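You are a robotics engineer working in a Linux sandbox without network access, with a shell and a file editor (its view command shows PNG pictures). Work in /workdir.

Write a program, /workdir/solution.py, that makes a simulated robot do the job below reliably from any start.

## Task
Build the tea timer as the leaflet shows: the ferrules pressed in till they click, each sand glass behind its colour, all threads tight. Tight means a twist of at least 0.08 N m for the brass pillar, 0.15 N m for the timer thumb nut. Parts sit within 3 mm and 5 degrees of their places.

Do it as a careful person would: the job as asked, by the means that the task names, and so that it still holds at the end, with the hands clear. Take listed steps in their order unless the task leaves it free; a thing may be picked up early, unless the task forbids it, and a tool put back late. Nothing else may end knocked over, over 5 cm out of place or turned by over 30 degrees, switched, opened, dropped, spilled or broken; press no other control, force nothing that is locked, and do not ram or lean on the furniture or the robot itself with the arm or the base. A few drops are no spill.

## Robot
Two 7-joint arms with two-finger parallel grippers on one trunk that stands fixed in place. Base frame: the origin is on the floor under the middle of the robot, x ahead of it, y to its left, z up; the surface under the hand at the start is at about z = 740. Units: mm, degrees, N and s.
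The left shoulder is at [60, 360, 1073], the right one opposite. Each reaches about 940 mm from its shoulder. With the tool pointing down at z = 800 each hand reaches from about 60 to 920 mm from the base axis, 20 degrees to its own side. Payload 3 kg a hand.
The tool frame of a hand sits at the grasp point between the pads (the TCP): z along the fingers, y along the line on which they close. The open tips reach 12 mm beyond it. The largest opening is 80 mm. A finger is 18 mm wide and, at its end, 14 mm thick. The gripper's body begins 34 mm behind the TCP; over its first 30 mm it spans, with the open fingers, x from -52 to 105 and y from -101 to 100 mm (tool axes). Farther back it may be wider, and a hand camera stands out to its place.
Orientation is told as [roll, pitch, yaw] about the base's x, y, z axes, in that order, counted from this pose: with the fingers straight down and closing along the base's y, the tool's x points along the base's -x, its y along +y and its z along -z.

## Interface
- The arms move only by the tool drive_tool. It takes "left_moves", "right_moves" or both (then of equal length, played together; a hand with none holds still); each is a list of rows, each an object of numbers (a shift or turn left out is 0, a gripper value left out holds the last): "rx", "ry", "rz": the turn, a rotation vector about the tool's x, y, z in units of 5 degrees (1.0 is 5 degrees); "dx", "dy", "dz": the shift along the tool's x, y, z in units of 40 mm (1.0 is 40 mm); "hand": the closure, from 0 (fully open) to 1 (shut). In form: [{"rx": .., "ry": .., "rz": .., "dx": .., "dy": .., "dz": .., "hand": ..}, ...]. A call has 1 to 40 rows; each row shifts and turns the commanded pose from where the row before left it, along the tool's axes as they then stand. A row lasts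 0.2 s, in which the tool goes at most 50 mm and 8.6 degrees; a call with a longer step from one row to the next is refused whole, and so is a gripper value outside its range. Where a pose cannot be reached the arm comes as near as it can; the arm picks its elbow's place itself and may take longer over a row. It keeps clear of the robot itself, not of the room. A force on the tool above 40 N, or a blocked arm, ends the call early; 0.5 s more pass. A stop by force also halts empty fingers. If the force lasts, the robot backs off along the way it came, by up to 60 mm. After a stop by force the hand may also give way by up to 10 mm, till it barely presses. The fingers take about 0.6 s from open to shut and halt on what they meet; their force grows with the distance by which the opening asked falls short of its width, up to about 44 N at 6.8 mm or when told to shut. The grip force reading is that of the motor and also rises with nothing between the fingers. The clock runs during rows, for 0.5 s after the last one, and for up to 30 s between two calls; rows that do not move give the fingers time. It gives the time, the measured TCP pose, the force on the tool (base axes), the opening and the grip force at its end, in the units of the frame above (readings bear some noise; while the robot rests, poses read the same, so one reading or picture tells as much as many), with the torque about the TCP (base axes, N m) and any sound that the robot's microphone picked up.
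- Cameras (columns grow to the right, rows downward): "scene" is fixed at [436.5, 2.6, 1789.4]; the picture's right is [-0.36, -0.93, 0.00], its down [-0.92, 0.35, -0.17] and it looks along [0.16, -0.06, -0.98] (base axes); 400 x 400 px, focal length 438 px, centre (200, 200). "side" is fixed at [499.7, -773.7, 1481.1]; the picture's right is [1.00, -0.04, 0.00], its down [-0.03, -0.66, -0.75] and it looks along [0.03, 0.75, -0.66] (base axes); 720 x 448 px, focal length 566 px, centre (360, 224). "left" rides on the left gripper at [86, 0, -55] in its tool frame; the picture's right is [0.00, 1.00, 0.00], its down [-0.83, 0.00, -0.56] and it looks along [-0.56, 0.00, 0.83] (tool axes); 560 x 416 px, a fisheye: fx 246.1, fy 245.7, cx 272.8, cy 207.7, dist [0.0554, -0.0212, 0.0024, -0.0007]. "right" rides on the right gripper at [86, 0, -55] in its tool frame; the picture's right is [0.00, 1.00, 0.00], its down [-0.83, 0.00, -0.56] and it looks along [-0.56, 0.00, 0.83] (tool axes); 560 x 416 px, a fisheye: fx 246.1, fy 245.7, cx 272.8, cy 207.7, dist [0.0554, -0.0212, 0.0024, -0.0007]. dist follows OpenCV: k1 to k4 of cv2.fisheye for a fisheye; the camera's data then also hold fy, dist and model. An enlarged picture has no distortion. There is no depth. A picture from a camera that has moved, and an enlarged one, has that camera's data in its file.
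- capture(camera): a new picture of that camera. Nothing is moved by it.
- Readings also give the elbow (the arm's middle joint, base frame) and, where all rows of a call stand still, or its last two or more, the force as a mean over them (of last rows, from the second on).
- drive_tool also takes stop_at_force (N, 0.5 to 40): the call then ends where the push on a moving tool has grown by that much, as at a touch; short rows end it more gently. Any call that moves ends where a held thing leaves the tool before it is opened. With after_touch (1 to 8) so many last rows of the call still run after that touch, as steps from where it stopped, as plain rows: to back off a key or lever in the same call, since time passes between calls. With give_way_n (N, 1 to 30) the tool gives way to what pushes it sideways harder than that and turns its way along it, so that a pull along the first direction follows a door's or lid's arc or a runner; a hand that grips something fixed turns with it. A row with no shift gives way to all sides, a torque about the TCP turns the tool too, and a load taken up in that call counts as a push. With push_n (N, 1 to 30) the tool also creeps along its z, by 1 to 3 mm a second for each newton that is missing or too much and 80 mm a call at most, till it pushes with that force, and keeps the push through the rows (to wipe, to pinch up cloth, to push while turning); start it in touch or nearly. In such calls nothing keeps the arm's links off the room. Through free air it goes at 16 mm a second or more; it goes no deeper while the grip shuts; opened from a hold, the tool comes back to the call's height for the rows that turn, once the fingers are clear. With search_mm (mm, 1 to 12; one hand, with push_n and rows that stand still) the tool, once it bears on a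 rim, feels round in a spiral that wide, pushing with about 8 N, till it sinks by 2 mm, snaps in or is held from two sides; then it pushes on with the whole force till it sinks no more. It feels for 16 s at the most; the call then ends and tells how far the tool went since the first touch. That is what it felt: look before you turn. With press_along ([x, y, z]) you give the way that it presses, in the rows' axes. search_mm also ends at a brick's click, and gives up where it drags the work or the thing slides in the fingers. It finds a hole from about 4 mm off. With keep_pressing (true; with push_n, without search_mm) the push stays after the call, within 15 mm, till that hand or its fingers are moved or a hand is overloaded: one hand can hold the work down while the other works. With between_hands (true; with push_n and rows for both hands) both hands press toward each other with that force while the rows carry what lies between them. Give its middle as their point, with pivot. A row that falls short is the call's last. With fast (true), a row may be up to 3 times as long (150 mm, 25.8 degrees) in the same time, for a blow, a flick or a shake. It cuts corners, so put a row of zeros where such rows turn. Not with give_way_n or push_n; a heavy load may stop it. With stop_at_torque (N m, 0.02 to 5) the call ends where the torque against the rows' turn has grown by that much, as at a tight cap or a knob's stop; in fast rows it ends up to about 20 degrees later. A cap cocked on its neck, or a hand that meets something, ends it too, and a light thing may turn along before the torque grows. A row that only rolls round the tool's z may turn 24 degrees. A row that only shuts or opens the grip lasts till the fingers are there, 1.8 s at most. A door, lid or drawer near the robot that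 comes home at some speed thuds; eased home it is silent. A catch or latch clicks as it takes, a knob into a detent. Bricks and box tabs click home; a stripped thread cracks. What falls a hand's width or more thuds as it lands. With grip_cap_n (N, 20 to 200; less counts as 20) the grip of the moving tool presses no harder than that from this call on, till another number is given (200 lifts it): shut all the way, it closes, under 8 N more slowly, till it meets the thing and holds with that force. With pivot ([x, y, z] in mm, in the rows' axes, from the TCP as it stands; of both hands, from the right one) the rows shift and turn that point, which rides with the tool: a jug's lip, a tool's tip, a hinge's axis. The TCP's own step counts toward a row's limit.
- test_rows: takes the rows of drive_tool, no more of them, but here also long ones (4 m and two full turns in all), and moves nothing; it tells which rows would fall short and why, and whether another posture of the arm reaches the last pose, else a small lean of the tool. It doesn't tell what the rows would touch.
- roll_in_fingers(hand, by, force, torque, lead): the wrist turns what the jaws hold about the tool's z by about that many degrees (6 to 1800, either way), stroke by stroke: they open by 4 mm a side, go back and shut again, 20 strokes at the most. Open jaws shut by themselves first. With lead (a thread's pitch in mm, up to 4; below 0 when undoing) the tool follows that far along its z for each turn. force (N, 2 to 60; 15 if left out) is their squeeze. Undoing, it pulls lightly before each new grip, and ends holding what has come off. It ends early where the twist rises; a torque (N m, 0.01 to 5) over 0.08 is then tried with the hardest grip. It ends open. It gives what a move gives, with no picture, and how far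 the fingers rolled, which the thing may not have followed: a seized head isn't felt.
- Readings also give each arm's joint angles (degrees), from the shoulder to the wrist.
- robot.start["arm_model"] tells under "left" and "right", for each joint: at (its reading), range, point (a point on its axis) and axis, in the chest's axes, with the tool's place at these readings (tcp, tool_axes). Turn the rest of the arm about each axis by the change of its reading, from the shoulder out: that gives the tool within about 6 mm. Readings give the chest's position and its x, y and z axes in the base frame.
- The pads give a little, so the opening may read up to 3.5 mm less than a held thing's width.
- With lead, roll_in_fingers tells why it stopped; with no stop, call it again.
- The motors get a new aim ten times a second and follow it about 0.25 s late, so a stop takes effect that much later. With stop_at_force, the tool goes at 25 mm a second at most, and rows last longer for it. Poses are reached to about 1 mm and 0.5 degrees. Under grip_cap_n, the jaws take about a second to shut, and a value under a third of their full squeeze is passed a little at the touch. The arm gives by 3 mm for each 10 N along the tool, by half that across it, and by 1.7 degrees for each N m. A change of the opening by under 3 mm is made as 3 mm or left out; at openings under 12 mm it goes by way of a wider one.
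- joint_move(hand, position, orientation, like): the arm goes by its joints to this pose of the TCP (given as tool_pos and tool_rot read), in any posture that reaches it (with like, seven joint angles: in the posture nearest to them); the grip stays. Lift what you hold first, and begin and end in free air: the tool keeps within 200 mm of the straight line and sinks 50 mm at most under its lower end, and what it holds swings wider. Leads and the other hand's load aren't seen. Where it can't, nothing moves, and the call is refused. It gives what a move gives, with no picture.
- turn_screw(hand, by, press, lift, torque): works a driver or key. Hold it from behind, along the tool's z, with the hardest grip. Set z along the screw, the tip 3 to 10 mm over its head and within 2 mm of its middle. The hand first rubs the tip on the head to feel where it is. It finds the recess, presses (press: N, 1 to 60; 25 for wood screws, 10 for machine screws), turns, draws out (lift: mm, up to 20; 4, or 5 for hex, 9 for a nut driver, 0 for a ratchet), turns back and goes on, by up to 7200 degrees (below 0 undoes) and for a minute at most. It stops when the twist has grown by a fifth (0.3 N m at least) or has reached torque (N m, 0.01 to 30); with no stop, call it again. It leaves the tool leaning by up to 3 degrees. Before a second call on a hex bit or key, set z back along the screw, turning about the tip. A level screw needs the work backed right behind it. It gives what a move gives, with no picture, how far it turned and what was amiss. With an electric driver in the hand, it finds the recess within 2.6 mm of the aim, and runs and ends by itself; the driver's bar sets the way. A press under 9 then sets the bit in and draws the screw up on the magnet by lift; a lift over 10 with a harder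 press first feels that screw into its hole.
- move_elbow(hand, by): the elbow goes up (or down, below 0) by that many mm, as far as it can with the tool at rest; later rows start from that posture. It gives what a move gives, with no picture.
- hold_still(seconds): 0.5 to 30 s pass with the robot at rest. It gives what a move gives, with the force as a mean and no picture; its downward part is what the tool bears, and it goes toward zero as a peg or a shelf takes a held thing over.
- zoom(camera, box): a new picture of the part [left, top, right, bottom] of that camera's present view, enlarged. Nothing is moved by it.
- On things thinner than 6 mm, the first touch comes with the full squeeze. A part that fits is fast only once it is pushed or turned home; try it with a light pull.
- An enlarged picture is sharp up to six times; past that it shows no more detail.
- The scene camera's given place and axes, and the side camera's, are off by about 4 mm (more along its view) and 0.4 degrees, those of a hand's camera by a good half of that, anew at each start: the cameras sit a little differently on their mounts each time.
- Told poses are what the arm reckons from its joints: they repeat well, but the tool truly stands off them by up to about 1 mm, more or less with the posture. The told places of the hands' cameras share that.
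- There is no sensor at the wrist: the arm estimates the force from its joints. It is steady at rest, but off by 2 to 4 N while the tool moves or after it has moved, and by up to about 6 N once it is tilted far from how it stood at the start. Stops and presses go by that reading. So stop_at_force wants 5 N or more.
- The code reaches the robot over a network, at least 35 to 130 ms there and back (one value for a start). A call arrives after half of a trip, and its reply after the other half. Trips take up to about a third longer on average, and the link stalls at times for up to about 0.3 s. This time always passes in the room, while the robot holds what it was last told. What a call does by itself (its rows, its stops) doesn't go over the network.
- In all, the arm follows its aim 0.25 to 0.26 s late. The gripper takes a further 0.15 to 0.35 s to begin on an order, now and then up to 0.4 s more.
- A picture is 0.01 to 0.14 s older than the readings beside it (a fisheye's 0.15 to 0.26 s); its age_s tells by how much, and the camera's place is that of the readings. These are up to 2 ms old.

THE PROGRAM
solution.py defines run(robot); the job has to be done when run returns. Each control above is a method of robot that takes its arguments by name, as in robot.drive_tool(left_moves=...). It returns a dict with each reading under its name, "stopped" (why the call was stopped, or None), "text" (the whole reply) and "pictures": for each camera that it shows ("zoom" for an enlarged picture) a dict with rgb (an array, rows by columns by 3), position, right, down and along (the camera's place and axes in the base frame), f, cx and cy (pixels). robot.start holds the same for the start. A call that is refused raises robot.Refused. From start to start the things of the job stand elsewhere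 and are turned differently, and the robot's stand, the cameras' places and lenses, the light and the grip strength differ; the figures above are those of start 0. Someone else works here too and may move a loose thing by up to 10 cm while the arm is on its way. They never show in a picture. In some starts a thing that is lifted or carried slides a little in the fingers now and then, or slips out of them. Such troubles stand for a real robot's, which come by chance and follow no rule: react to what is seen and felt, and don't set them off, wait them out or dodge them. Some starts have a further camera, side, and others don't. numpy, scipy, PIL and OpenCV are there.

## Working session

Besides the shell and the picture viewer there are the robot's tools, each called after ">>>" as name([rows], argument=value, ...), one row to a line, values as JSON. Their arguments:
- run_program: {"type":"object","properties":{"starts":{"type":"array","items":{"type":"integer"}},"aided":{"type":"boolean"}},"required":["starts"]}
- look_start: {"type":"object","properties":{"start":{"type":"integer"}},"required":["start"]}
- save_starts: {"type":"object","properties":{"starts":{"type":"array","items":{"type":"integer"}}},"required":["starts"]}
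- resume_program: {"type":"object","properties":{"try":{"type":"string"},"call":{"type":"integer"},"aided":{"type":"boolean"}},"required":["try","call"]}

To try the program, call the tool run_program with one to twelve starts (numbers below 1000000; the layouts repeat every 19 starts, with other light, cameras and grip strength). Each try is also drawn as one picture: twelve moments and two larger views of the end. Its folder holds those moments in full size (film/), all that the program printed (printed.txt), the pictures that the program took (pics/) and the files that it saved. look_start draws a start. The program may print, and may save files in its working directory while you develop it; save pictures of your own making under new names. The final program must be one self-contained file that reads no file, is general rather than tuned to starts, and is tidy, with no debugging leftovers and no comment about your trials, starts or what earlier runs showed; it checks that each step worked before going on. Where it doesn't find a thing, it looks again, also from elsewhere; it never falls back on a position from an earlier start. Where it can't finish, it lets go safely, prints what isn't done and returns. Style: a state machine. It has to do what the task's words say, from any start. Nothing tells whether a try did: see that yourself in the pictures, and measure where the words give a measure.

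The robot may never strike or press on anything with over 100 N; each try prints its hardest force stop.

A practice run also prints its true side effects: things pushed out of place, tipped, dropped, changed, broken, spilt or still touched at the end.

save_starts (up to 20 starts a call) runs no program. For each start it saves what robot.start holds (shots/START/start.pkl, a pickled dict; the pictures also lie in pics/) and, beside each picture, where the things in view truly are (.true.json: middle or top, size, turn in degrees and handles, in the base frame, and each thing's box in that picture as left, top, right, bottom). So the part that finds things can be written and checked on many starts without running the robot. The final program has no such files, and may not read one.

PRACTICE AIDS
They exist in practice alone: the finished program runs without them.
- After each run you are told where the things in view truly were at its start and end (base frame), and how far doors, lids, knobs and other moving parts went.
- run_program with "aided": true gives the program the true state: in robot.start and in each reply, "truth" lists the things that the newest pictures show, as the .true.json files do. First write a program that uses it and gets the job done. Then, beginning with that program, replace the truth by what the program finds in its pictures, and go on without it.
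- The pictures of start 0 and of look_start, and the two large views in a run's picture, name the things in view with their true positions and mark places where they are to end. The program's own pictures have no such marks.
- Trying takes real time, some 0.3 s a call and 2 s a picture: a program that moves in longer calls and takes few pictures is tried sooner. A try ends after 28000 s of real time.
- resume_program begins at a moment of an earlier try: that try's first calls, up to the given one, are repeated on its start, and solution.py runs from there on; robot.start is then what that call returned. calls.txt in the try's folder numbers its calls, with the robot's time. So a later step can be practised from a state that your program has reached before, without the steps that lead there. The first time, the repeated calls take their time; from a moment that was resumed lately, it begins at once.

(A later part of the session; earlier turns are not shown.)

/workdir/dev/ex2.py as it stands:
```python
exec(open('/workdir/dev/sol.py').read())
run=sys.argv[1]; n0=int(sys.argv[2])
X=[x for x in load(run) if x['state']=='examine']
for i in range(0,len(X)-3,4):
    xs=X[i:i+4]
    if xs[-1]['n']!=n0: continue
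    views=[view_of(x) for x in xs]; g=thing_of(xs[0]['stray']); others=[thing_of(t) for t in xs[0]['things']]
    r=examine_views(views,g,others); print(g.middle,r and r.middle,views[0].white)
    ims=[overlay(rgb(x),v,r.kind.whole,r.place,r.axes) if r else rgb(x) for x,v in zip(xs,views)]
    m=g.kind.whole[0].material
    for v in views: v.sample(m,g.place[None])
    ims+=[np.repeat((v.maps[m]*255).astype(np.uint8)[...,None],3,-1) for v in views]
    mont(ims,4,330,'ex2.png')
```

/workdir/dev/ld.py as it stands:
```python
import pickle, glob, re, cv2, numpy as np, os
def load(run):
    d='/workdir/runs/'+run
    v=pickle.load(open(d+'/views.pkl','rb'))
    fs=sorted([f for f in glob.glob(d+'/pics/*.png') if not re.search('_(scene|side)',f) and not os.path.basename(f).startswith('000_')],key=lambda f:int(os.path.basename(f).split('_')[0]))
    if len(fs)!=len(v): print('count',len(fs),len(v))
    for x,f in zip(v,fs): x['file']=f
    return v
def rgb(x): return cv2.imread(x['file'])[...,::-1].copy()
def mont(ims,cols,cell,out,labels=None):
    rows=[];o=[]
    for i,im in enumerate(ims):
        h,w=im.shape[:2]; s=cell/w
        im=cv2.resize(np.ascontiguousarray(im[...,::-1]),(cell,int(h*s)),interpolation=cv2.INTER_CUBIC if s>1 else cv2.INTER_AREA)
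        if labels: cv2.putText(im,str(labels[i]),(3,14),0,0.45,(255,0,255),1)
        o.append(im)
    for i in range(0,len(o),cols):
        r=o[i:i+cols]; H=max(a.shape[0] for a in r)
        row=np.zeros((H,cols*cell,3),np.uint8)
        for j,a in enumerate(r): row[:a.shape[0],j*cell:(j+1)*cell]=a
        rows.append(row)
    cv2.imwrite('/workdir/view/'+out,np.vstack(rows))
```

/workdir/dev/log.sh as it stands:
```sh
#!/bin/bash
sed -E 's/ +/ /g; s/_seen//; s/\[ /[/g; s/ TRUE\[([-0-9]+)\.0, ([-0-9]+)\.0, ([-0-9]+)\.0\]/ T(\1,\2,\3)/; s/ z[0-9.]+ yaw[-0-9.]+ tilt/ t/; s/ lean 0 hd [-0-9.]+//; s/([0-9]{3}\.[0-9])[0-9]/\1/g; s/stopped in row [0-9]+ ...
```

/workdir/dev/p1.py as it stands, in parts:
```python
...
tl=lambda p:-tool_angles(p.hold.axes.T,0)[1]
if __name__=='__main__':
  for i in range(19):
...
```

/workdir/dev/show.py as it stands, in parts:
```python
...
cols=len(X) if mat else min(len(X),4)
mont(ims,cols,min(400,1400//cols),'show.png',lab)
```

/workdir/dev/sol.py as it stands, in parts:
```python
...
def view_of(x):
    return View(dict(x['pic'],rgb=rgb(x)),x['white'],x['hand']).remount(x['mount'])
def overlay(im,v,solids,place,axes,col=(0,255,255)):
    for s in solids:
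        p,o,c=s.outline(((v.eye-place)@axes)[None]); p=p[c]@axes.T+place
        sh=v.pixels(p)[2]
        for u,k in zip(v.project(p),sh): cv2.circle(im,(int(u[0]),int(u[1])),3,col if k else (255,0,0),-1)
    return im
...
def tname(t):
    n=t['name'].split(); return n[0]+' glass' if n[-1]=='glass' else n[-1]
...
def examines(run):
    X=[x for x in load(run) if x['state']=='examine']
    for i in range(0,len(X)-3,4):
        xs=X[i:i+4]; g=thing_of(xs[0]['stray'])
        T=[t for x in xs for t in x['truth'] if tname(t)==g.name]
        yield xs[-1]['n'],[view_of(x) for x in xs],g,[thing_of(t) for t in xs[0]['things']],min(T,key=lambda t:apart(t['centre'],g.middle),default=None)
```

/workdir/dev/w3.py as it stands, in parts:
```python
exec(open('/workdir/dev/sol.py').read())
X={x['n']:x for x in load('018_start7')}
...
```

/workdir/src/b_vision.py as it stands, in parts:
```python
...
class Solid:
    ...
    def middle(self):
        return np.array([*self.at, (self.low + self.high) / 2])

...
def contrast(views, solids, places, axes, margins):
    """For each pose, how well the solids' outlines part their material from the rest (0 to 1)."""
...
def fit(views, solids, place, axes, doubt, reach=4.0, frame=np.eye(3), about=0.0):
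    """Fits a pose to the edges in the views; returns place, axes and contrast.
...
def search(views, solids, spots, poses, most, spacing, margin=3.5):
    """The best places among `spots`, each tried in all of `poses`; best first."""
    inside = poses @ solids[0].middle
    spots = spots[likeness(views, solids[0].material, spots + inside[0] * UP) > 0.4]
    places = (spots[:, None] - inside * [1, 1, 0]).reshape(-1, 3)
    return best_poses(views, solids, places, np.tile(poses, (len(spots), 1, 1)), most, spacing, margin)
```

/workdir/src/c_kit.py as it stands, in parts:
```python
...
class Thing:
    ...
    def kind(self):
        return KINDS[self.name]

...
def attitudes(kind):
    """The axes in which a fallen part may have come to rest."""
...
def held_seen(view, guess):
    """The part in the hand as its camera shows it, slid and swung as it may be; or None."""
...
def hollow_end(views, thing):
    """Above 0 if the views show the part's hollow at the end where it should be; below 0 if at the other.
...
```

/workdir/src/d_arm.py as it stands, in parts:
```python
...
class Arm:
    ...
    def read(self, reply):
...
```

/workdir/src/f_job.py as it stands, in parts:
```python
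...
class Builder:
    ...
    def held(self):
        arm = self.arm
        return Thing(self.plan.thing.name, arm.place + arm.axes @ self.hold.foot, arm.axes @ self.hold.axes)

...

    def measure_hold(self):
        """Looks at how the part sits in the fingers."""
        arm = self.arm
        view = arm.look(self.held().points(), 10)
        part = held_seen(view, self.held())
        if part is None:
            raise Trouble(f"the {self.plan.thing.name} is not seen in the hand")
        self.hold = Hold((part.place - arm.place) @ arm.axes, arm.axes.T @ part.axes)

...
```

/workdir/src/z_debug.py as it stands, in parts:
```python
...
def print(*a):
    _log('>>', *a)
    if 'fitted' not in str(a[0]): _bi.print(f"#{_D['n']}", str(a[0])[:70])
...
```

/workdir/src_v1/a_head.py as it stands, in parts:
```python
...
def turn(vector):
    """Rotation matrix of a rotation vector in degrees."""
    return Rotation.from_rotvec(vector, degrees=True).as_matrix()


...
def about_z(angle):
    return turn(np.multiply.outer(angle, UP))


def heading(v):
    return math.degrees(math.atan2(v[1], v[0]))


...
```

```bash
cd /workdir; dev/log.sh 019_start8 | cut -c1-170 | awk '/#53[0-9]/,/#85[0-9]/' | grep -v "calibrate: CH" | head -75; echo; dev/log.sh 019_start48 | cut -c1-170 | awk '/choose: nut/,/#64[0-9]/' | grep -v "base: " | head -90 | tail -75
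```

```text
 #531 standing: nut mid[824.3 39.07 748.4 ] z739.9 T(823,40,748) t0 sc0.89
 #539 base: [654.0 105.3] 2.70 sc0.56 T(653,106,756) z740.0 yaw3.0
 #541 held: foot [5.83 -0. 15.76] -> [0.62 -0.77 20.9 ] turn [0.05 4.24 -0. ] gap 21.3 mid[739.4 116.0 908.1] sc0.56,0.82 T(731,114,911) t1
 #544 base: [653.8 105.1] 3.15 sc0.62 T(653,106,756) z740.0 yaw3.0
 #546 1235s bring: miss [0.22 -0.62 -0.72] off [-0.52 -0.62] lean 0.1
 #547 1238 drive p[723.5, 114.0, 885.8] F[-2.1, -0.8, -0.5] gap 21.3 TOUCH row 9 
 #548 1239 drive p[723.6, 113.8, 885.9] F[-1.8, -1.2, -1.1] gap 21.3 TOUCH row 4 
 #549 1241s insert: INSPECT
 #554 base: [653.8 105.4] 2.89 sc0.91 T(653,106,756) z740.0 yaw3.0
 #554 sunk: None sc0.91
>> inspect: the nut is not in its slot
 #578 1278s survey: base(654,105) board(768,-220) holde(740,287) leafl(990,120) nut(710,110,870,l0?)
 #578 1278s choose: EXAMINE
 #590 examine_views: nut mid[712.2 109.1 867.9] z859.9 lean 19 hd -93.9 T(712,110,870) t90 sc0.62 way 0.208
 #590 1299s choose: nut 78.0 left cost 10 angles [-18.8 2.9 -175.4] open 35
 #594 standing: nut mid[712.3 109.6 867.9] z859.9 lean 19 hd -93.9 T(712,110,870) t90 sc0.73
 #602 base: [653.6 105.3] 2.82 sc0.99 T(653,106,756) z740.0 yaw3.0
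 #604 held: foot [0.01 -0. 16.05] -> [8.56 -0.6 9.9 ] turn [0.09 10.8 0.01] gap 21.0 mid[726.7 109.1 920.5] sc0.62,0.78 T(729,114,916) t82
 #607 base: [653.9 105.6] 2.77 sc0.97 T(653,106,756) z740.0 yaw3.0
 #609 1328s bring: miss [0.16 -0.41 -1.41] off [-0.42 -0.41] lean 0.3
 #610 1329 drive p[735.2, 120.2, 886.2] F[-1.7, 1.3, 0.3] gap 20.6 TOUCH row 3 
 #613 1333s bring: miss [-0.51 0.51 -1.29] off [-0.74 0.51] lean 0.1
 #614 1334 drive p[734.3, 120.5, 886.2] F[-0.9, -0.3, 0.4] gap 20.6 TOUCH row 4 
 #617 1337s bring: miss [-0.8 -0.14 -0.25] off [1.74 -0.14] lean 0.3
 #618 1338 drive p[736.3, 122.7, 884.6] F[-1.3, 1.5, -1.0] gap 20.6 TOUCH row 4 
 #621 1342s bring: miss [-0.18 -0.57 -1.05] off [-0.02 -1.46] lean 0.2
 #622 1343 drive p[736.4, 119.9, 885.9] F[-1.3, 0.9, -0.4] gap 20.6 TOUCH row 4 
 #625 1346s bring: miss [-0.11 -0.2 -1.36] off [-0.15 0.71] lean 0.2
 #626 1348 drive p[734.7, 121.1, 886.2] F[-1.6, 1.6, -0.1] gap 20.6 TOUCH row 4 
 #627 1349s insert: ALIGN
 #631 base: [653.9 105.7] 2.75 sc0.97 T(653,106,756) z740.0 yaw3.0
 #633 held: foot [8.56 -0.6 9.9 ] -> [3. -0.59 13.16] turn [-0.02 -11.37 0. ] gap 20.6 mid[734.0 118.6 911.8] sc0.78,0.88 T(734,120,911) t69
 #636 base: [653.7 105.5] 2.85 sc0.99 T(653,106,756) z740.0 yaw3.0
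 #638 1357s bring: miss [-0.28 -0.52 -0.37] off [0.29 -0.52] lean 0.1
 #639 1358 drive p[733.2, 118.3, 887.0] F[-0.7, 0.4, -1.0] gap 20.6 TOUCH row 4 
 #642 1362s bring: miss [-0.21 0.31 -0.37] off [-0.79 -0.59] lean 0.1
 #643 1363 drive p[732.9, 117.5, 887.0] F[-1.8, 0.4, -0.6] gap 20.6 TOUCH row 4 
 #646 1366s bring: miss [-0.32 0.37 -0.37] off [-0.68 1.27] lean 0.1
 #647 1368 drive p[731.4, 118.0, 886.9] F[-1.3, 0.1, -0.4] gap 20.6 TOUCH row 4 
 #650 1371s bring: miss [-0.24 0.22 -0.41] off [1.25 -0.68] lean 0.6
 #651 1372 drive p[734.4, 119.1, 886.9] F[-2.4, 0.6, -1.0] gap 20.6 TOUCH row 4 
 #654 1375s bring: miss [0.12 0.28 -0.16] off [0.88 1.18] lean 0.1
 #655 1377 drive p[732.4, 119.8, 886.8] F[-2.2, 1.4, 1.4] gap 20.6 TOUCH row 4 
 #656 1378s insert: ALIGN
 #660 base: [653.9 105.4] 2.85 sc0.99 T(653,106,756) z740.0 yaw3.0
 #662 held: foot [3. -0.59 13.16] -> [3.32 -0.68 13.16] turn [-0.01 0.27 0. ] gap 20.6 mid[731.4 115.3 911.4] sc0.90,0.82 T(732,117,910) t81
 #665 base: [653.9 105.4] 2.86 sc0.99 T(653,106,756) z740.0 yaw3.0
 #667 1386s bring: miss [0.15 0.21 -0.33] off [-0.15 0.21] lean 0.5
 #668 1387 drive p[732.6, 118.4, 887.0] F[-1.3, 0.6, -0.1] gap 20.6 TOUCH row 4 
 #671 1391s bring: miss [0.63 0.46 -0.06] off [-2.63 0.46] lean 0.2
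 #672 1392 drive p[731.2, 116.5, 886.7] F[-1.1, 1.1, -1.1] gap 20.6 TOUCH row 4 
 #675 1395s bring: miss [-0.51 -0.06 -0.28] off [2.51 -0.06] lean 0.2
 #676 1397 drive p[734.5, 120.4, 886.9] F[-1.7, 0.7, 1.4] gap 20.6 TOUCH row 4 
 #679 1400s bring: miss [-1.15 0.6 -0.15] off [-0.85 -0.3 ] lean 0.2
 #680 1401 drive p[732.7, 117.0, 886.7] F[-1.3, 0.2, -0.1] gap 20.6 TOUCH row 4 
 #683 1404s bring: miss [-0.72 0.36 -0.25] off [-1.28 1.27] lean 0.2
 #684 1406 drive p[731.2, 118.0, 886.9] F[-2.2, 0.0, 0.0] gap 20.6 TOUCH row 4 
 #685 1407s insert: ALIGN
 #689 base: [653.6 105.4] 2.86 sc0.99 T(653,106,756) z740.0 yaw3.0
 #691 held: foot [3.32 -0.68 13.16] -> [3.26 -0.68 12.89] turn [-0.03 0.2 0. ] gap 20.6 mid[731.6 115.4 912.4] sc0.86,0.74 T(732,117,911) t81
 #694 base: [653.7 105.6] 2.83 sc0.99 T(653,106,756) z740.0 yaw3.0
 #696 1415s bring: miss [-1.14 -0.21 -0.72] off [1.14 -0.21] lean 0.1
 #697 1416 drive p[733.3, 119.2, 886.9] F[-1.9, 0.6, -1.6] gap 20.6 TOUCH row 4 
 #700 1419s bring: miss [-0.09 -0.39 -0.31] off [2.09 -1.29] lean 0.1
 #701 1421 drive p[735.2, 119.4, 886.7] F[-1.5, 0.4, -1.5] gap 20.6 TOUCH row 4 
 #704 1424s bring: miss [-0.56 -0.83 -0.61] off [2.56 0.07] lean 0.1
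 #705 1425 drive p[733.9, 120.5, 887.0] F[-1.1, 1.0, -0.4] gap 20.6 TOUCH row 4 
 #708 1428s bring: miss [-0.64 -0.58 -0.34] off [0.64 -2.38] lean 0.4
 #709 1430 drive p[734.9, 117.6, 886.6] F[-1.3, 0.1, -1.4] gap 20.6 TOUCH row 4 
 #712 1433s bring: miss [0.97 -0.24 -0.42] off [-0.97 1.55] lean 0.1
 #713 1435 drive p[731.0, 118.8, 886.8] F[-1.7, 1.2, 0.5] gap 20.6 TOUCH row 4 
 #714 1436s insert: ALIGN
 #718 base: [653.6 105.3] 2.82 sc0.99 T(653,106,756) z740.0 yaw3.0
 #720 held: foot [3.26 -0.68 12.89] -> [3.63 -0.68 12.94] turn [-0.02 0.33 0. ] gap 20.6 mid[731.1 115.3 911.8] sc0.85,0.77 T(732,117,911) t81
 #723 base: [653.7 105.5] 2.83 sc0.98 T(653,106,756) z740.0 yaw3.0

 #451 944s choose: nut -78.0 right cost 2 angles [0. 0. 25.] open 35
 #455 standing: nut mid[626.0 -307.3 748.6] z740.2 T(627,-308,748) t0 sc0.88
 #465 held: foot [0.15 -0. 15.65] -> [0.41 0.27 15.73] turn [-0.04 0.58 -0. ] gap 21.1 mid[611.1 44.08 911.7] sc0.66,0.55 T(612,45,911) t0
 #470 972s bring: miss [0.24 0.14 -0.17] off [-0.25 0.14] lean 0.1
 #471 974 drive p[612.7, 43.6, 885.0] F[3.2, 0.6, 2.5] gap 21.1 TOUCH row 6 
 #472 976 drive p[612.7, 43.6, 884.9] F[2.9, 0.4, 2.0] gap 21.1 TOUCH row 4 
 #475 979s bring: miss [0.08 0.09 0.43] off [-1.08 0.09] lean 0.3
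 #476 981 drive p[612.5, 43.1, 884.7] F[1.6, 0.6, 2.0] gap 21.1 TOUCH row 7 
 #477 983 drive p[612.4, 43.0, 884.6] F[1.7, 0.6, 2.1] gap 21.1 TOUCH row 4 
 #480 986s bring: miss [-0.15 0.04 -0.07] off [1.14 0.04] lean 0.2
 #481 988 drive p[614.0, 44.9, 885.9] F[3.1, -0.6, 2.0] gap 21.1 TOUCH row 6 
 #482 990 drive p[614.1, 45.0, 885.9] F[3.0, -0.6, 1.9] gap 21.1 TOUCH row 4 
 #485 993s bring: miss [0.29 -0.32 0.43] off [-0.29 -1.22] lean 0.2
 #486 995 drive p[614.4, 43.9, 885.9] F[2.8, -0.2, 2.6] gap 20.9 TOUCH row 6 
 #487 997 drive p[614.3, 43.8, 885.9] F[2.3, 0.1, 2.3] gap 20.9 TOUCH row 5 
 #490 1000s bring: miss [-0.4 0.73 0.54] off [0.41 1.63] lean 0.3
 #491 1002 drive p[612.2, 44.4, 885.5] F[1.9, 0.0, 1.4] gap 20.9 TOUCH row 6 
 #492 1004 drive p[612.2, 44.3, 885.4] F[2.0, 0.0, 1.3] gap 20.9 TOUCH row 4 
 #493 1005s insert: ALIGN
 #499 held: foot [0.41 0.27 15.73] -> [0.44 0.5 15.59] turn [-0.02 0.26 -0. ] gap 20.9 mid[612.8 44.81 912.2] sc0.63,0.59 T(613,45,912) t0
 #504 1014s bring: miss [0.31 0.28 -0.31] off [-0.31 0.28] lean 0.1
 #505 1016 drive p[613.0, 43.9, 885.4] F[2.1, 0.8, 2.5] gap 20.9 TOUCH row 6 
 #506 1017 drive p[613.1, 43.9, 885.2] F[2.4, 1.0, 1.2] gap 20.9 TOUCH row 4 
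 #509 1020s bring: miss [-0.04 0.58 -0.11] off [-0.96 -0.32] lean 0.2
 #510 1022 drive p[614.5, 42.8, 885.9] F[1.1, 0.2, 1.5] gap 20.9 TOUCH row 6 
 #511 1024 drive p[614.0, 42.5, 885.9] F[1.0, 0.6, 1.2] gap 21.1 TOUCH row 4 
 #514 1028s bring: miss [-0.02 0. 0.39] off [-0.97 0.9 ] lean 0.2
 #515 1030 drive p[612.2, 43.7, 884.5] F[3.6, 0.4, 3.4] gap 21.1 TOUCH row 7 
 #516 1031 drive p[612.2, 43.5, 884.3] F[3.5, 0.2, 3.3] gap 21.1 TOUCH row 4 
 #519 1035s bring: miss [0.08 -0.23 -0.02] off [0.92 -1.13] lean 0.4
 #520 1037 drive p[614.9, 44.1, 885.8] F[3.1, 1.7, 1.1] gap 21.1 TOUCH row 6 
 #521 1038 drive p[615.0, 44.1, 885.8] F[3.4, 1.8, 1.1] gap 21.1 TOUCH row 4 
 #524 1042s bring: miss [0.8 0.03 -0.52] off [0.2 0.94] lean 0.4
 #525 1044 drive p[613.2, 45.6, 885.6] F[2.0, 0.2, 1.4] gap 21.1 TOUCH row 7 
 #526 1045 drive p[613.6, 45.1, 885.6] F[2.7, 0.2, 0.5] gap 21.1 TOUCH row 5 
 #527 1047s insert: ALIGN
 #533 held: foot [0.44 0.5 15.59] -> [0.37 0.45 15.24] turn [0.02 0.28 0. ] gap 21.1 mid[613.2 43.39 911.9] sc0.60,0.63 T(614,44,912) t1
 #538 1055s bring: miss [-0.69 -0.13 -0.55] off [0.68 -0.13] lean 0.0
 #539 1057 drive p[612.9, 43.4, 884.3] F[3.8, -0.9, 0.5] gap 21.1 TOUCH row 7 
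 #540 1058 drive p[613.1, 43.7, 884.1] F[4.2, -0.5, 0.1] gap 21.1 TOUCH row 3 
 #543 1062s bring: miss [0.13 0.22 -0.26] off [-2.13 0.22] lean 0.0
 #544 1064 drive p[611.2, 42.2, 880.4] F[1.9, 0.8, 2.2] gap 20.9 TOUCH row 7 
 #545 1066s insert: INSPECT
 #550 sunk: nut mid[612.0 43.49 871.8] z863.3 T(611,43,873) t0 sc0.96
 #550 1070s inspect: SCREW right
 #554 1138 roll_ p[611.5, 43.1, 874.8] F[2.5, -1.0, 0.9] gap 34.1 1040.0 
 #555 1200 roll_ p[611.2, 42.4, 872.5] F[3.5, -0.6, 1.0] gap 33.2 900.0 
 #556 1267 roll_ p[610.0, 45.6, 872.7] F[2.1, -0.7, 0.6] gap 33.4 900.0 
 #557 1339 roll_ p[609.9, 45.0, 872.5] F[3.3, 1.3, -0.7] gap 34.3 900.0 
>> screw: the nut does not get tight
 #583 1377s survey: base(688,24) nut(599,-208) board(798,-254) holde(775,251) leafl(990,-100)
 #583 1377s calibrate: INSPECT
 #587 sunk: nut mid[609.8 45.06 866.3] z857.8 T(610,45,867) t0 sc0.97
 #587 1387s inspect: SCREW right
 #591 1455 roll_ p[610.7, 44.7, 872.2] F[3.5, -0.8, 1.0] gap 34.3 860.0 
 #592 1514 roll_ p[610.6, 44.9, 872.5] F[3.4, 1.0, 0.1] gap 34.3 441.0 TIGHT 
 #597 sunk: nut mid[610.7 45.76 866.3] z857.9 T(610,45,867) t0 sc0.95
>> nut fitted
 #597 1519s inspect: CHOOSE right
 #597 1519s choose: nut 78.0 left cost 6 angles [0. -12. -50.] open 35
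 #602 standing: nut mid[595.8 -209.6 748.4] z740.0 T(598,-210,748) t0 sc0.91
 #612 held: foot [2.9 0. 15.37] -> [3.52 0.26 15.78] turn [-0.04 0.35 -0. ] gap 21.1 mid[764.2 21.19 910.8] sc0.69,0.73 T(766,22,911) t0
 #617 1553s bring: miss [0.09 0.07 0.25] off [-0.03 0.07] lean 0.1
 #618 1555 drive p[763.4, 19.5, 884.6] F[-0.6, -0.3, -1.7] gap 21.1 TOUCH row 7 
 #619 1557 drive p[763.4, 19.5, 884.5] F[-0.4, -0.2, -0.3] gap 21.1 TOUCH row 5 
 #622 1560s bring: miss [-0.67 -0. 0. ] off [-0.34 -0. ] lean 0.4
 #623 1563 drive p[762.3, 19.6, 880.8] F[0.9, 0.0, 0.2] gap 21.1 TOUCH row 8 
 #624 1564s insert: INSPECT
 #629 sunk: nut mid[763.3 20.19 871.9] z863.5 T(764,20,873) t0 sc0.92
 #629 1568s inspect: SCREW left
 #633 1638 roll_ p[764.5, 18.9, 876.9] F[0.5, -0.3, 0.0] gap 33.4 1140.0 
 #634 1699 roll_ p[763.5, 19.9, 875.3] F[-1.2, 0.0, 0.3] gap 34.3 900.0 
 #635 1734 roll_ p[764.0, 18.9, 874.8] F[-1.1, -1.2, 0.0] gap 34.1 184.0 TIGHT 
```

```bash
cd /workdir; cat > dev/h1.py <<'E'
exec(open('/workdir/dev/sol.py').read())
def helds(runs):
    for run in runs:
        for x in load(run):
            if x['caller']=='measure_hold':
                v=view_of(x); g=Thing(x['target'][0],v.hand[0]+v.hand[1]@x['hold'][0],v.hand[1]@x['hold'][1])
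                T=min([t for t in x['truth'] if tname(t)==g.name],key=lambda t:np.linalg.norm(t['centre']-g.middle),default=None)
                yield run,x,v,g,T
if __name__=='__main__':
    want=[a.split(':') for a in sys.argv[1:]]; ims=[]; lab=[]; maps=[]
    for run,n in want:
        for _,x,v,g,T in helds([run]):
            if x['n']==int(n):
                r=held_seen(v,g); im=overlay(rgb(x),v,g.kind.held,g.place,g.axes,(255,0,255))
                if r: overlay(im,v,g.kind.held,r.place,r.axes)
                ims.append(im); lab.append(f'{run[4:]} {n}'); maps.append(np.repeat((v.maps[g.kind.held[0].material]*255).astype(np.uint8)[...,None],3,-1))
    mont(ims+maps,len(ims),min(400,1400//len(ims)),'show.png',lab+['']*len(ims))
E
python dev/h1.py 019_start8:541 019_start8:604 019_start48:465 019_start7:489
for r in runs/01[89]_*; do grep -H "held_seen" $r/log.txt; done | python -c "
import sys,re,numpy as np
for l in sys.stdin:
    m=re.search(r'runs/(\S+)/log.txt: +#(\d+).*foot \[(.*?)\] -> \[(.*?)\] turn \[(.*?)\] gap (\S+) mid\[(.*?)\] (sc\S+) TRUE\[(.*?)\].*tilt(\S+)',l)
    if not m: print(l[:150]); continue
    a,b,t,mid=(np.array(m.group(i).split(),float) for i in (3,4,5,7)); T=np.array(m.group(9).split(','),float)
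    if np.abs(a-b).max()>1.6 or np.abs(t).max()>2.5 or np.abs(mid-T).max()>1.7: print(m.group(1),m.group(2),'gap',m.group(6),a,(b-a).round(1),t[1],m.group(8),'err',(mid-T).round(1),'tilt',m.group(10))
"; grep -A1 -E "#(481|498|531|535|545) " runs/019_start5/log.txt | grep base_seen | cut -c1-120
```

```text
018_start1 326 gap 20.0 [ 0.22 -0.   81.81] [1.6 0.7 0.3] 0.27 sc0.77,0.78 err [ 0.8 -0.3 -0.2] tilt 1
018_start17 482 gap 21.1 [ 0.55 -0.   16.82] [ 2.7  0.2 -2.5] 5.32 sc0.68,0.82 err [-2.8  1.2  2.1] tilt 0
018_start17 516 gap 21.1 [ 3.22  0.22 14.33] [-0.3 -0.2  0.2] 0.13 sc0.80,0.67 err [-2.2  0.9  2.2] tilt 4
018_start17 550 gap 21.1 [ 2.93  0.05 14.49] [-0.1  0.1  0.3] 0.36 sc0.77,0.73 err [-2.7  0.9  1.3] tilt 3
018_start20 162 gap 25.8 [-2.000e-02  0.000e+00  2.079e+01] [ 1.  -0.2  1.9] 2.06 sc0.90,0.92 err [-1.5 -0.6  1.6] tilt 1
018_start7 536 gap 35.7 [ 0.36  0.   13.52] [-1.8 -0.  -0.2] 9.07 sc0.31,0.40 err [ 1.1 -2.2 -0.1] tilt 0
019_start42 90 gap 17.3 [-0.31 -0.   80.39] [-2.   0.3 -0.3] -1.1 sc0.80,0.82 err [-0.5 -0.6  0. ] tilt 1
019_start44 278 gap 19.9 [17.04 -0.   79.94] [-0.2  1.2  0.7] -0.42 sc0.69,0.61 err [ 2.  -0.2 -0.2] tilt 0
019_start44 307 gap 19.7 [-0.27  0.   81.23] [ 1.   1.5 -0.2] 0.21 sc0.89,0.89 err [2.4 0.7 0.6] tilt 0
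019_start44 366 gap 35.5 [-0.06 -0.   12.51] [ 0.8 -0.1  3.7] 0.76 sc0.72,0.88 err [ 0.1  0.1 -4.4] tilt 0
019_start48 612 gap 21.1 [ 2.9   0.   15.37] [0.6 0.3 0.4] 0.35 sc0.69,0.73 err [-1.8 -0.8 -0.2] tilt 0
019_start5 401 gap 19.9 [30.46 -0.   76.69] [0.9 1.3 0.1] 1.1 sc0.89,0.87 err [ 1.9 -1.  -0.2] tilt 0
019_start51 300 gap 25.8 [-4.44  0.   20.67] [ 2.5 -0.2  0.2] 1.44 sc0.79,0.77 err [0.8 1.2 0.3] tilt 0
019_start56 206 gap 25.6 [-0.29 -0.25 20.98] [ 0.7 -0.1  2.1] 2.12 sc0.92,0.94 err [ 0.4 -0.5  1.6] tilt 1
019_start56 284 gap 20.0 [17.31 -0.   79.66] [ 2.1  0.2 -2.5] -1.31 sc0.60,0.73 err [3.1 0.2 2. ] tilt 0
019_start7 489 gap 35.7 [ 0.04  0.   12.75] [1.5 0.  2. ] 0.01 sc0.60,0.76 err [-0.4 -1.4 -1.7] tilt 0
019_start8 541 gap 21.3 [ 5.83 -0.   15.76] [-5.2 -0.8  5.1] 4.24 sc0.56,0.82 err [ 8.5  2.1 -2.9] tilt 1
019_start8 604 gap 21.0 [ 1.000e-02 -0.000e+00  1.605e+01] [ 8.6 -0.6 -6.2] 10.8 sc0.62,0.78 err [-2.3 -4.9  4.5] tilt 82
019_start8 633 gap 20.6 [ 8.56 -0.6   9.9 ] [-5.6  0.   3.3] -11.37 sc0.78,0.88 err [ 0.1 -1.4  0.8] tilt 69
   #498 base_seen: [730.53 -52.84] 135.48 sc0.90 TRUE[730.0, -53.0, 756.0] z740.0 yaw135
   #535 base_seen: [729.5  -55.11] 134.79 sc0.90 TRUE[729.0, -55.0, 756.0] z740.0 yaw135
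   #545 base_seen: [728.18 -56.43] 132.38 sc0.85 TRUE[727.0, -57.0, 756.0] z740.0 yaw132
```

View /workdir/view/show.png

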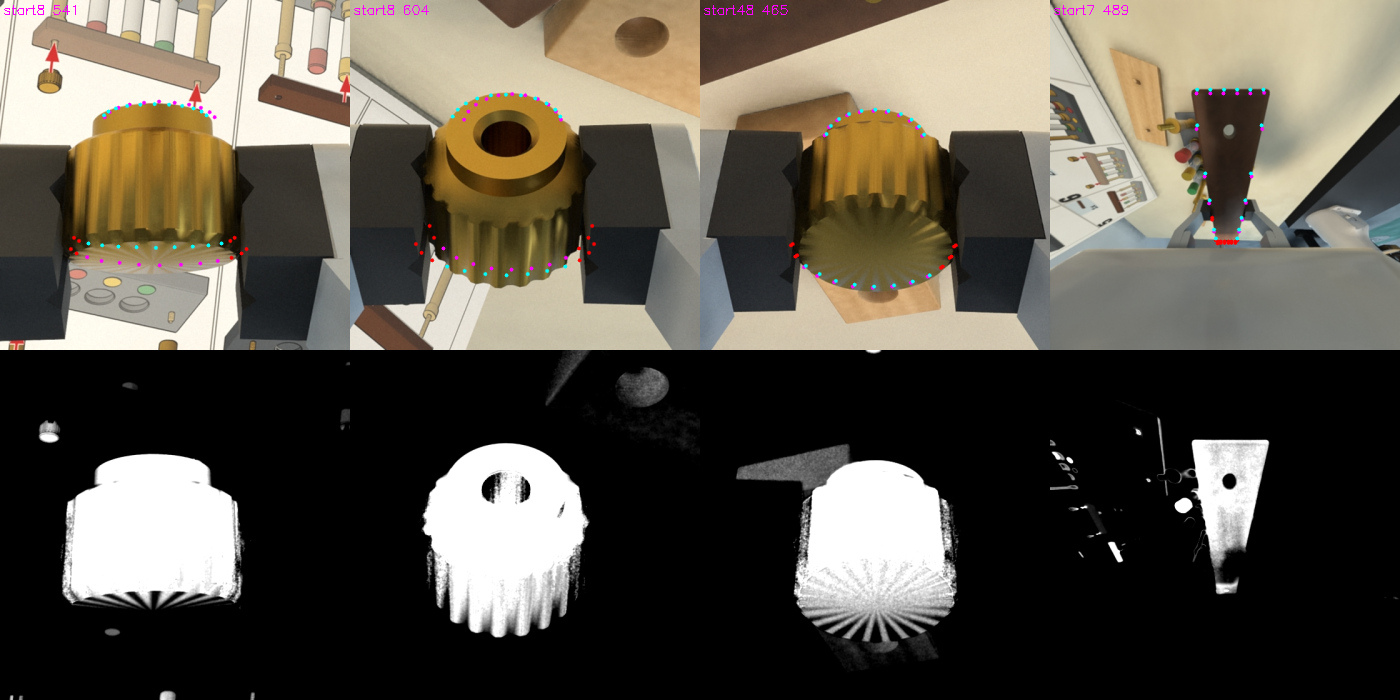

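```bash
cd /workdir; cat > dev/h2.py <<'E'
exec(open('/workdir/dev/h1.py').read().split("if __name__")[0])
runs=sorted(os.path.basename(d) for d in glob.glob('/workdir/runs/0*') if os.path.exists(d+'/views.pkl') and os.path.basename(d)>='016')
prev=None; N=0
for run,x,v,g,T in helds(runs):
    if T is None: continue
    first=prev!=(run,x['step']); prev=(run,x['step']); N+=1
    d=(np.array(T['centre'])-g.middle)@v.hand[1]
    if first and (np.abs(d).max()>1.9 or T['tilt']>=2): print(run,x['n'],g.name,'true-planned (tool)',d.round(1),'tilt',T['tilt'],'hand tilt',round(math.degrees(math.acos(-v.hand[1][2,2]))))
print(N)
E
python dev/h2.py; for r in 019_start7 019_start51 ; do dev/log.sh $r | grep -B2 -A4 "pillar is not in" | cut -c1-150; done; grep -h "left the tool" runs/01[89]_*/log.txt | cut -c1-75
```

```text
016_start20 311 pillar true-planned (tool) [-9.3  0.2 10.8] tilt 1 hand tilt 0
016_start20 380 nut true-planned (tool) [-1.9 -0.2  2.9] tilt 1 hand tilt 0
016_start22 123 pillar true-planned (tool) [-7.5 -0.7  9.7] tilt 1 hand tilt 0
016_start22 190 green glass true-planned (tool) [-1.   0.7  0.1] tilt 90 hand tilt 40
017_start20 361 nut true-planned (tool) [-2.2  0.2  1.5] tilt 2 hand tilt 5
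018_start20 162 ferrule true-planned (tool) [-1.  -0.3  3.5] tilt 1 hand tilt 0
186
 #113 284s choose: pillar 78.0 left cost 8 angles [0. 0. -45.] open 32
 #119 standing: pillar mid[750.7 18.52 804.1] z750.1 T(751,18,804) t0 sc0.75
>> grasp: the pillar is not in the fingers
 #129 320 drive p[420.3, -159.8, 848.6] F[-0.6, 0.0, -0.1] gap 4.8 TOUCH row 13 
 #130 321 drive p[420.6, -159.3, 848.5] F[-0.7, 0.3, -0.5] gap 4.8 TOUCH row 4 
 #132 324s set_down: [420. -160. 740.] [-0.3 0. -74.9]
 #157 359s survey: base(630,75) bar(433,-13) ferru(468,361) ferru(478,163) ferru(520,268) green(662,371) red g(673,426) yello(649,318) nut(489,103) nu
 #113 280s choose: pillar 78.0 left cost 5 angles [-0. -12. -45.] open 32
 #119 standing: pillar mid[644.8 -193.2 803.5] z749.5 T(645,-194,804) t0 sc0.86
>> grasp: the pillar is not in the fingers
 #129 316 drive p[420.2, 81.0, 842.1] F[1.0, 1.7, 1.6] gap 4.9 TOUCH row 18 
 #130 317 drive p[420.2, 81.0, 842.1] F[0.1, 1.0, 1.5] gap 4.9 TOUCH row 3 
 #132 320s set_down: [420. 80. 740.] [-0.1 -12. -54.7]
 #157 352s survey: base(690,51) bar(502,-267) ferru(678,197) ferru(486,216) ferru(435,225) green(648,321) red g(639,375) yello(657,266) nut(504,-62) n
      #289 670 drive p[478.8, 160.8, 924.5] F[0.1, 1.5, 1.8] gap 0.0  stopp
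      #156 470 drive p[582.5, 24.5, 778.4] F[-0.8, -0.7, -0.8] gap 0.0  sto
      #283 687 drive p[551.9, -76.2, 922.7] F[-0.8, -1.3, 1.2] gap 0.0  sto
      #386 789 drive p[619.8, -40.8, 892.1] F[2.2, -0.2, -1.4] gap 0.0  sto
      #533 1207 drive p[511.2, -100.6, 888.1] F[-0.8, -2.3, -0.8] gap 0.0  
      #213 551 drive p[478.4, 160.8, 785.2] F[1.6, -0.2, 1.8] gap 0.0  stop
      #248 614 drive p[434.4, 216.9, 847.2] F[-1.0, 0.2, -1.8] gap 0.0  sto
      #747 1471 drive p[459.7, -59.7, 915.5] F[-1.7, 0.5, -1.8] gap 0.0  st
```

```bash
cd /workdir; python dev/ex2.py 019_start8 590
```

```text
[710.  110.  869.9] [712.28 109.16 867.98] [5.23 0.18 0.08]
```

View /workdir/view/ex2.png

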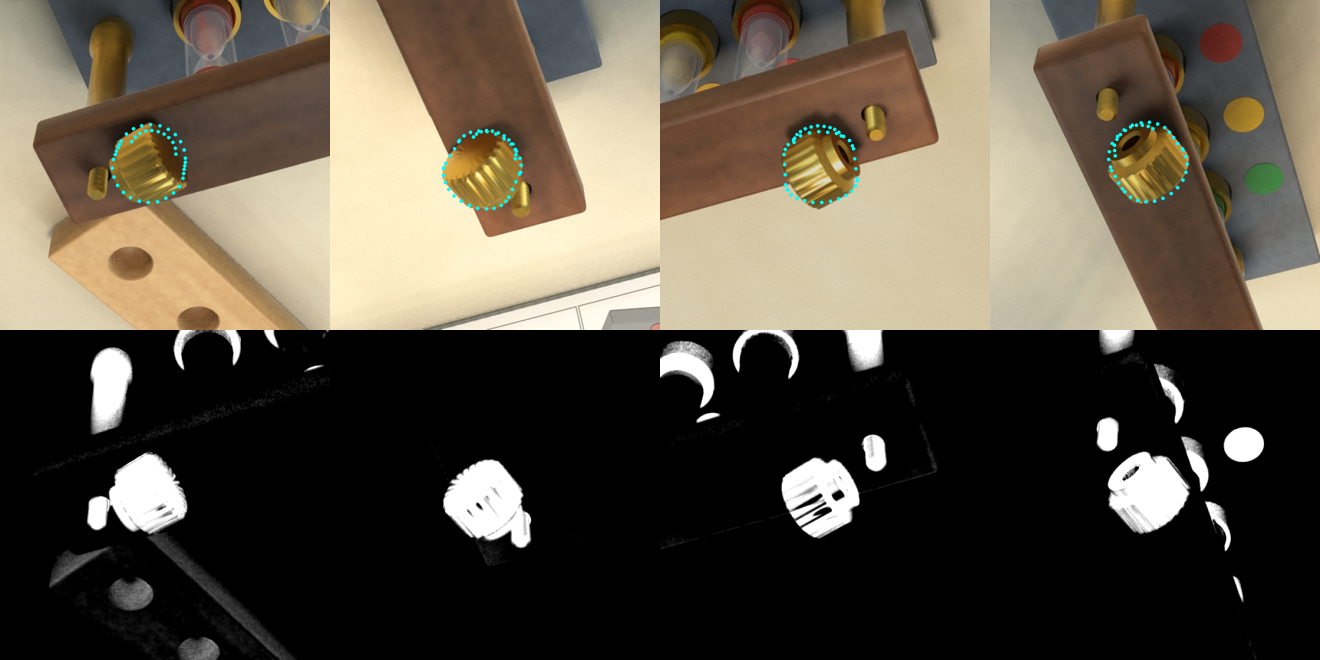

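```bash
cd /workdir; cat > dev/ex3.py <<'E'
exec(open('/workdir/dev/sol.py').read())
import time
runs=sorted(os.path.basename(d) for d in glob.glob('/workdir/runs/0*') if os.path.exists(d+'/views.pkl') and os.path.basename(d)>='016')
out=[]
for run in runs:
    for n,views,g,others,T in examines(run):
        if not g.kind.bore or T is None or np.linalg.norm(T['centre']-g.middle)>40: continue
        kind=g.kind; mid=np.array(T['centre'])
        poses=attitudes(kind); t0=time.time()
        sc=contrast(views,kind.whole,mid-poses[:,:,2]*kind.height/2,poses,(1.0,2.0))
        res=[]
        for lo,hi in((0,20),(20,70),(70,110),(110,160),(160,181)):
            lean=np.degrees(np.arccos(np.clip(poses[:,2,2],-1,1))); idx=np.where((lean>=lo-1)&(lean<hi-1))[0]
            best=None
            for i in idx[np.argsort(-sc[idx])[:3]]:
                p,a,s=fit(views,kind.whole,mid-poses[i,:,2]*kind.height/2,poses[i],[2,2,2,8,8,0],3,poses[i],kind.height/2)
                if best is None or s>best[0]: best=(s,Thing(g.name,p,a))
            res.append('%.2f@%3.0f'%(best[0],best[1].lean))
        print(run[:3],run[9:],n,g.name[:3],'tilt',T['tilt'],'z',T['centre'][2],' '.join(res))
E
python dev/ex3.py
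```

```text
016 20 125 fer tilt 0 z 749.0 0.86@  1 0.48@ 68 0.48@110 0.48@113 0.87@178
016 20 193 nut tilt 0 z 748.0 0.82@  1 0.80@  5 0.55@109 0.56@117 0.82@179
016 20 242 nut tilt 0 z 748.0 0.81@  3 0.81@  4 0.53@ 75 0.57@119 0.82@179
016 20 369 nut tilt 0 z 748.0 0.83@  1 0.81@  4 0.56@ 90 0.58@121 0.83@178
016 22 281 fer tilt 0 z 749.0 0.85@  1 0.46@ 68 0.49@110 0.50@110 0.86@178
017 20 125 fer tilt 90 z 754.0 0.42@ 20 0.48@ 34 0.88@ 89 0.48@146 0.42@160
017 20 153 fer tilt 0 z 749.0 0.87@  1 0.86@  2 0.49@111 0.86@178 0.87@178
017 20 222 nut tilt 0 z 748.0 0.78@  3 0.77@  4 0.56@109 0.59@116 0.78@179
017 20 273 nut tilt 90 z 751.0 0.58@ 10 0.49@ 29 0.80@ 91 0.51@113 0.59@175
017 20 301 nut tilt 0 z 748.0 0.83@  2 0.81@  4 0.57@ 79 0.57@120 0.83@179
017 20 349 nut tilt 0 z 748.0 0.77@  1 0.68@  8 0.56@ 75 0.60@116 0.76@178
017 7 125 nut tilt 90 z 751.0 0.51@ 12 0.47@ 22 0.66@ 89 0.48@106 0.48@168
017 7 152 nut tilt 90 z 751.0 0.60@ 20 0.59@ 24 0.80@ 92 0.61@151 0.59@167
017 7 180 nut tilt 0 z 748.0 0.82@  4 0.79@  4 0.53@ 94 0.55@118 0.84@178
017 7 229 nut tilt 90 z 751.0 0.60@  9 0.57@ 17 0.74@ 92 0.58@158 0.59@169
017 7 257 nut tilt 0 z 748.0 0.81@  3 0.79@  5 0.53@ 76 0.56@122 0.82@178
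017 7 326 fer tilt 0 z 749.0 0.72@  3 0.66@  3 0.46@107 0.65@177 0.70@176
017 7 375 nut tilt 0 z 748.0 0.83@  3 0.81@  4 0.54@117 0.56@118 0.83@178
017 7 423 fer tilt 0 z 749.0 0.73@  3 0.72@  4 0.45@105 0.72@176 0.73@177
017 7 491 fer tilt 90 z 754.0 0.43@ 26 0.44@ 27 0.70@ 91 0.44@153 0.43@154
017 7 517 fer tilt 90 z 753.0 0.35@ 28 0.38@ 31 0.74@ 90 0.40@116 0.35@152
017 7 545 fer tilt 0 z 749.0 0.72@  1 0.71@  3 0.48@108 0.44@112 0.71@179
017 7 595 fer tilt 0 z 749.0 0.63@  2 0.62@  3 0.46@105 0.62@178 0.63@178
018 17 232 fer tilt 0 z 749.0 0.88@  1 0.50@ 69 0.50@111 0.49@113 0.88@179
018 7 235 fer tilt 0 z 749.0 0.77@  2 0.73@  3 0.50@109 0.49@111 0.77@178
018 7 327 fer tilt 90 z 754.0 0.34@ 13 0.71@ 90 0.73@ 88 0.65@ 95 0.34@167
018 7 355 fer tilt 0 z 749.0 0.63@  1 0.62@  7 0.46@104 0.62@173 0.63@179
018 7 765 nut tilt 0 z 748.0 0.57@  2 0.60@  7 0.42@ 89 0.45@120 0.63@177
019 42 195 fer tilt 0 z 749.0 0.83@  3 0.83@  3 0.50@110 0.83@177 0.83@177
019 42 321 fer tilt 90 z 754.0 0.43@ 20 0.48@ 27 0.91@ 89 0.48@153 0.43@160
019 42 347 fer tilt 0 z 749.0 0.75@  4 0.45@ 66 0.47@108 0.45@114 0.75@176
019 5 272 fer tilt 0 z 749.0 0.82@  2 0.81@  2 0.48@108 0.81@178 0.82@178
019 56 425 nut tilt 90 z 751.0 0.61@ 21 0.59@ 31 0.77@ 89 0.60@141 0.59@164
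019 56 455 nut tilt 90 z 751.0 0.62@  8 0.53@ 30 0.77@ 91 0.56@149 0.60@172
019 56 482 nut tilt 0 z 748.0 0.82@  2 0.82@  4 0.59@104 0.57@109 0.84@178
019 56 572 nut tilt 0 z 748.0 0.83@  3 0.81@  6 0.58@105 0.57@112 0.84@177
019 7 252 fer tilt 0 z 749.0 0.67@  2 0.66@  4 0.42@109 0.66@176 0.67@178
019 7 855 nut tilt 0 z 748.0 0.60@  6 0.59@  6 0.44@101 0.44@121 0.65@175
019 8 239 fer tilt 0 z 749.0 0.86@  1 0.86@  3 0.47@111 0.86@177 0.86@179
019 8 287 fer tilt 0 z 749.0 0.83@  2 0.46@ 68 0.46@110 0.47@111 0.83@178
019 8 590 nut tilt 90 z 870.0 0.62@ 20 0.61@ 21 0.55@ 80 0.50@132 0.55@164
019 8 785 nut tilt 90 z 751.0 0.55@ 15 0.55@ 17 0.78@ 93 0.79@ 94 0.57@172
019 8 813 nut tilt 0 z 748.0 0.81@  2 0.81@  4 0.58@117 0.58@113 0.83@179
```

```bash
cd /workdir; cat > dev/ex4.py <<'E'
exec(open('/workdir/dev/sol.py').read())
for n,views,g,others,T in examines('019_start8'):
    if n!=590: continue
    kind=g.kind; mid=np.array(T['centre'])
    for hd in range(0,360,20):
        A=about_z(hd)@turn([0,90,0])
        s0=contrast(views,kind.whole,(mid-A[:,2]*8.5)[None],A,(1.0,2.0))[0]
        p,a,s=fit(views,kind.whole,mid-A[:,2]*8.5,A,[2,2,2,8,8,0],3,A,8.5); t=Thing('nut',p,a)
        print(hd,'%.2f -> %.2f'%(s0,s),round(t.lean),round(heading(a[:,2])),t.middle.round(1),round(hollow_end(views,t),2), ['%.2f'%contrast([v],kind.whole,p[None],a,(0.8,))[0] for v in views])
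E
python dev/ex4.py
```

```text
0 0.59 -> 0.43 96 5 [711.2 109.5 869.9] -0.04 ['0.36', '0.49', '0.41', '0.47']
20 0.55 -> 0.44 87 21 [712.3 108.6 870.4] -0.08 ['0.41', '0.38', '0.48', '0.50']
40 0.52 -> 0.52 78 33 [711.1 108.3 869.8] 0.03 ['0.41', '0.50', '0.65', '0.54']
60 0.40 -> 0.42 91 58 [712.3 107.8 869.6] 0.07 ['0.48', '0.37', '0.56', '0.28']
80 0.37 -> 0.46 91 90 [712.8 107.9 869.6] -0.04 ['0.64', '0.33', '0.58', '0.30']
100 0.41 -> 0.52 89 99 [712.8 108.1 869.7] 0.01 ['0.51', '0.45', '0.66', '0.46']
120 0.37 -> 0.51 86 113 [713.  107.8 869.8] 0.05 ['0.42', '0.55', '0.59', '0.50']
140 0.34 -> 0.46 85 136 [713.3 107.6 869.9] 0.01 ['0.35', '0.57', '0.46', '0.47']
160 0.32 -> 0.45 87 161 [713.8 108.8 869.8] -0.02 ['0.32', '0.53', '0.32', '0.61']
180 0.45 -> 0.76 90 -160 [713.5 109.3 870.2] -0.0 ['0.71', '0.74', '0.85', '0.73']
200 0.58 -> 0.76 90 -160 [713.5 109.3 870.3] -0.0 ['0.72', '0.73', '0.83', '0.73']
220 0.57 -> 0.76 90 -159 [713.5 109.3 870.2] -0.01 ['0.73', '0.74', '0.83', '0.74']
240 0.56 -> 0.46 94 -123 [713.6 109.7 870. ] 0.04 ['0.48', '0.35', '0.53', '0.47']
260 0.57 -> 0.41 88 -104 [712.4 111.1 870.2] 0.08 ['0.42', '0.29', '0.56', '0.34']
280 0.67 -> 0.51 89 -69 [712.  109.8 869.4] 0.01 ['0.40', '0.47', '0.67', '0.49']
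300 0.72 -> 0.54 84 -57 [711.6 109.7 870. ] 0.04 ['0.49', '0.56', '0.49', '0.62']
320 0.66 -> 0.53 84 -46 [711.1 109.9 870.2] 0.05 ['0.38', '0.69', '0.34', '0.70']
340 0.57 -> 0.42 92 -21 [711.5 109.2 869.9] 0.0 ['0.21', '0.60', '0.30', '0.58']
```

```bash
cd /workdir; sed -n '551,560p;588,594p' runs/019_start48/calls.txt | cut -c1-260; grep -h "roll_" runs/01[789]_*/log.txt | awk '{print $NF, $(NF-1)}' | grep -c TIGHT; for r in runs/01[89]_*; do echo -n "${r:5} "; grep -E "roll_|choose: (pillar|nut)" $r/log.txt | sed -E 's/.*choose: (pil|nut).* (left|right) .*/| \1 \2/; s/.*roll_ p\[[^,]*,[^,]*, ([0-9.]+)\].*gap [0-9.]+ ([-0-9]+)\.0 ?(TIGHT)?.*/\2\3/' | tr '\n' ' ' | sed 's/IGHT//g; s/right/R/g; s/left/L/g'; echo; done
```

```text
551 1072.2 s drive_tool
552 1074.3 s drive_tool
553 1075.7 s drive_tool
554 1138.2 s roll_in_fingers
555 1199.8 s roll_in_fingers
556 1267.3 s roll_in_fingers
557 1339.3 s roll_in_fingers
558 1340.5 s drive_tool
559 1342.0 s drive_tool
560 1342.8 s drive_tool
588 1390.5 s drive_tool
589 1392.6 s drive_tool
590 1394.2 s drive_tool
591 1455.3 s roll_in_fingers
592 1514.3 s roll_in_fingers
593 1515.6 s drive_tool
594 1516.8 s drive_tool
51
018_start1 | pil R 1020 414T | pil R 1050 389T | nut R 1010 900 490T | nut R 1050 900 210T 
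018_start17 | pil R 1030 389T | pil R 1090 323T | nut R 970 900 437T | nut L | nut L 1100 890 220T 
018_start20 | pil R 1020 414T | pil R 1050 365T | nut R 1010 900 401T | nut R 1060 900 248T 
018_start5 | pil R 1030 389T | pil R 1060 382T | nut R 950 900 420T | nut L | nut L | nut L | nut L | nut L | nut L | nut L | nut L | nut L | nut L | nut L 
018_start7 | pil R 1100 312T | pil L 1100 312T 
018_start8 | pil R 
019_start42 | pil R 1050 395T | pil R 1050 395T | nut R 1050 900 395T | nut R 1050 900 247T 
019_start44 | pil R 1010 415T | pil R 1030 389T | nut R 1100 900 236T | nut R 1080 900 211T 
019_start48 | pil R 1040 389T | pil R 1080 312T | nut R 1040 900 900 900 860 441T | nut L 1140 900 184T 
019_start5 | pil R 1030 389T | pil R 1040 389T | nut R 920 900 900 910 758 377T | nut L 1080 900 225T 
019_start51 | pil R 1070 364T | pil L | pil L 1110 312T | nut R 1090 900 463T | nut L 1010 900 544T 
019_start56 | pil R 1050 364T | pil R 1030 389T | nut R | nut R 1070 900 200T | nut R | nut R 1050 900 231T 
019_start7 | pil R 1020 399T | pil L | pil R 1040 389T 
019_start8 | pil R 1050 382T | pil R 1100 312T | nut R 1050 900 290T | nut L | nut L | nut L 1210 900 632T 
```

```bash
cd /workdir; cat > solution.py <<'E'
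import numpy as np
def run(robot):
    def base():
        t=robot.capture(camera='scene')['truth']
        return [(x['name'][-4:],x['centre'],x['yaw']) for x in t if 'base' in x['name'] or 'nut' in x['name'] and x['centre'][2]>800]
    print(base())
    for i in range(2):
        r=robot.roll_in_fingers(hand='right',by=540,force=20,torque=0.25,lead=1)
        print(r['text'][:700].replace('\n',' | ') if i==0 else (r['stopped'],r['fingers rolled'],r['time'])); print(base())
    r=robot.drive_tool(right_moves=[{'hand':1},{},{},{}],grip_cap_n=200)
    print('shut',r['right_ft_torque'],r['right_gripper_force'],r['right_finger_gap'],r['right_tool_rot'],r['right_joint angles'][6])
    for d in (0.4,)*8+(-0.4,)*14:
        r=robot.drive_tool(right_moves=[{'rz':d},{},{}])
        print(d,r['right_ft_torque'][2],r['right_ft_force'],r['right_tool_rot'][2],[b[2] for b in base()])
E
```

```text
(no output)
```

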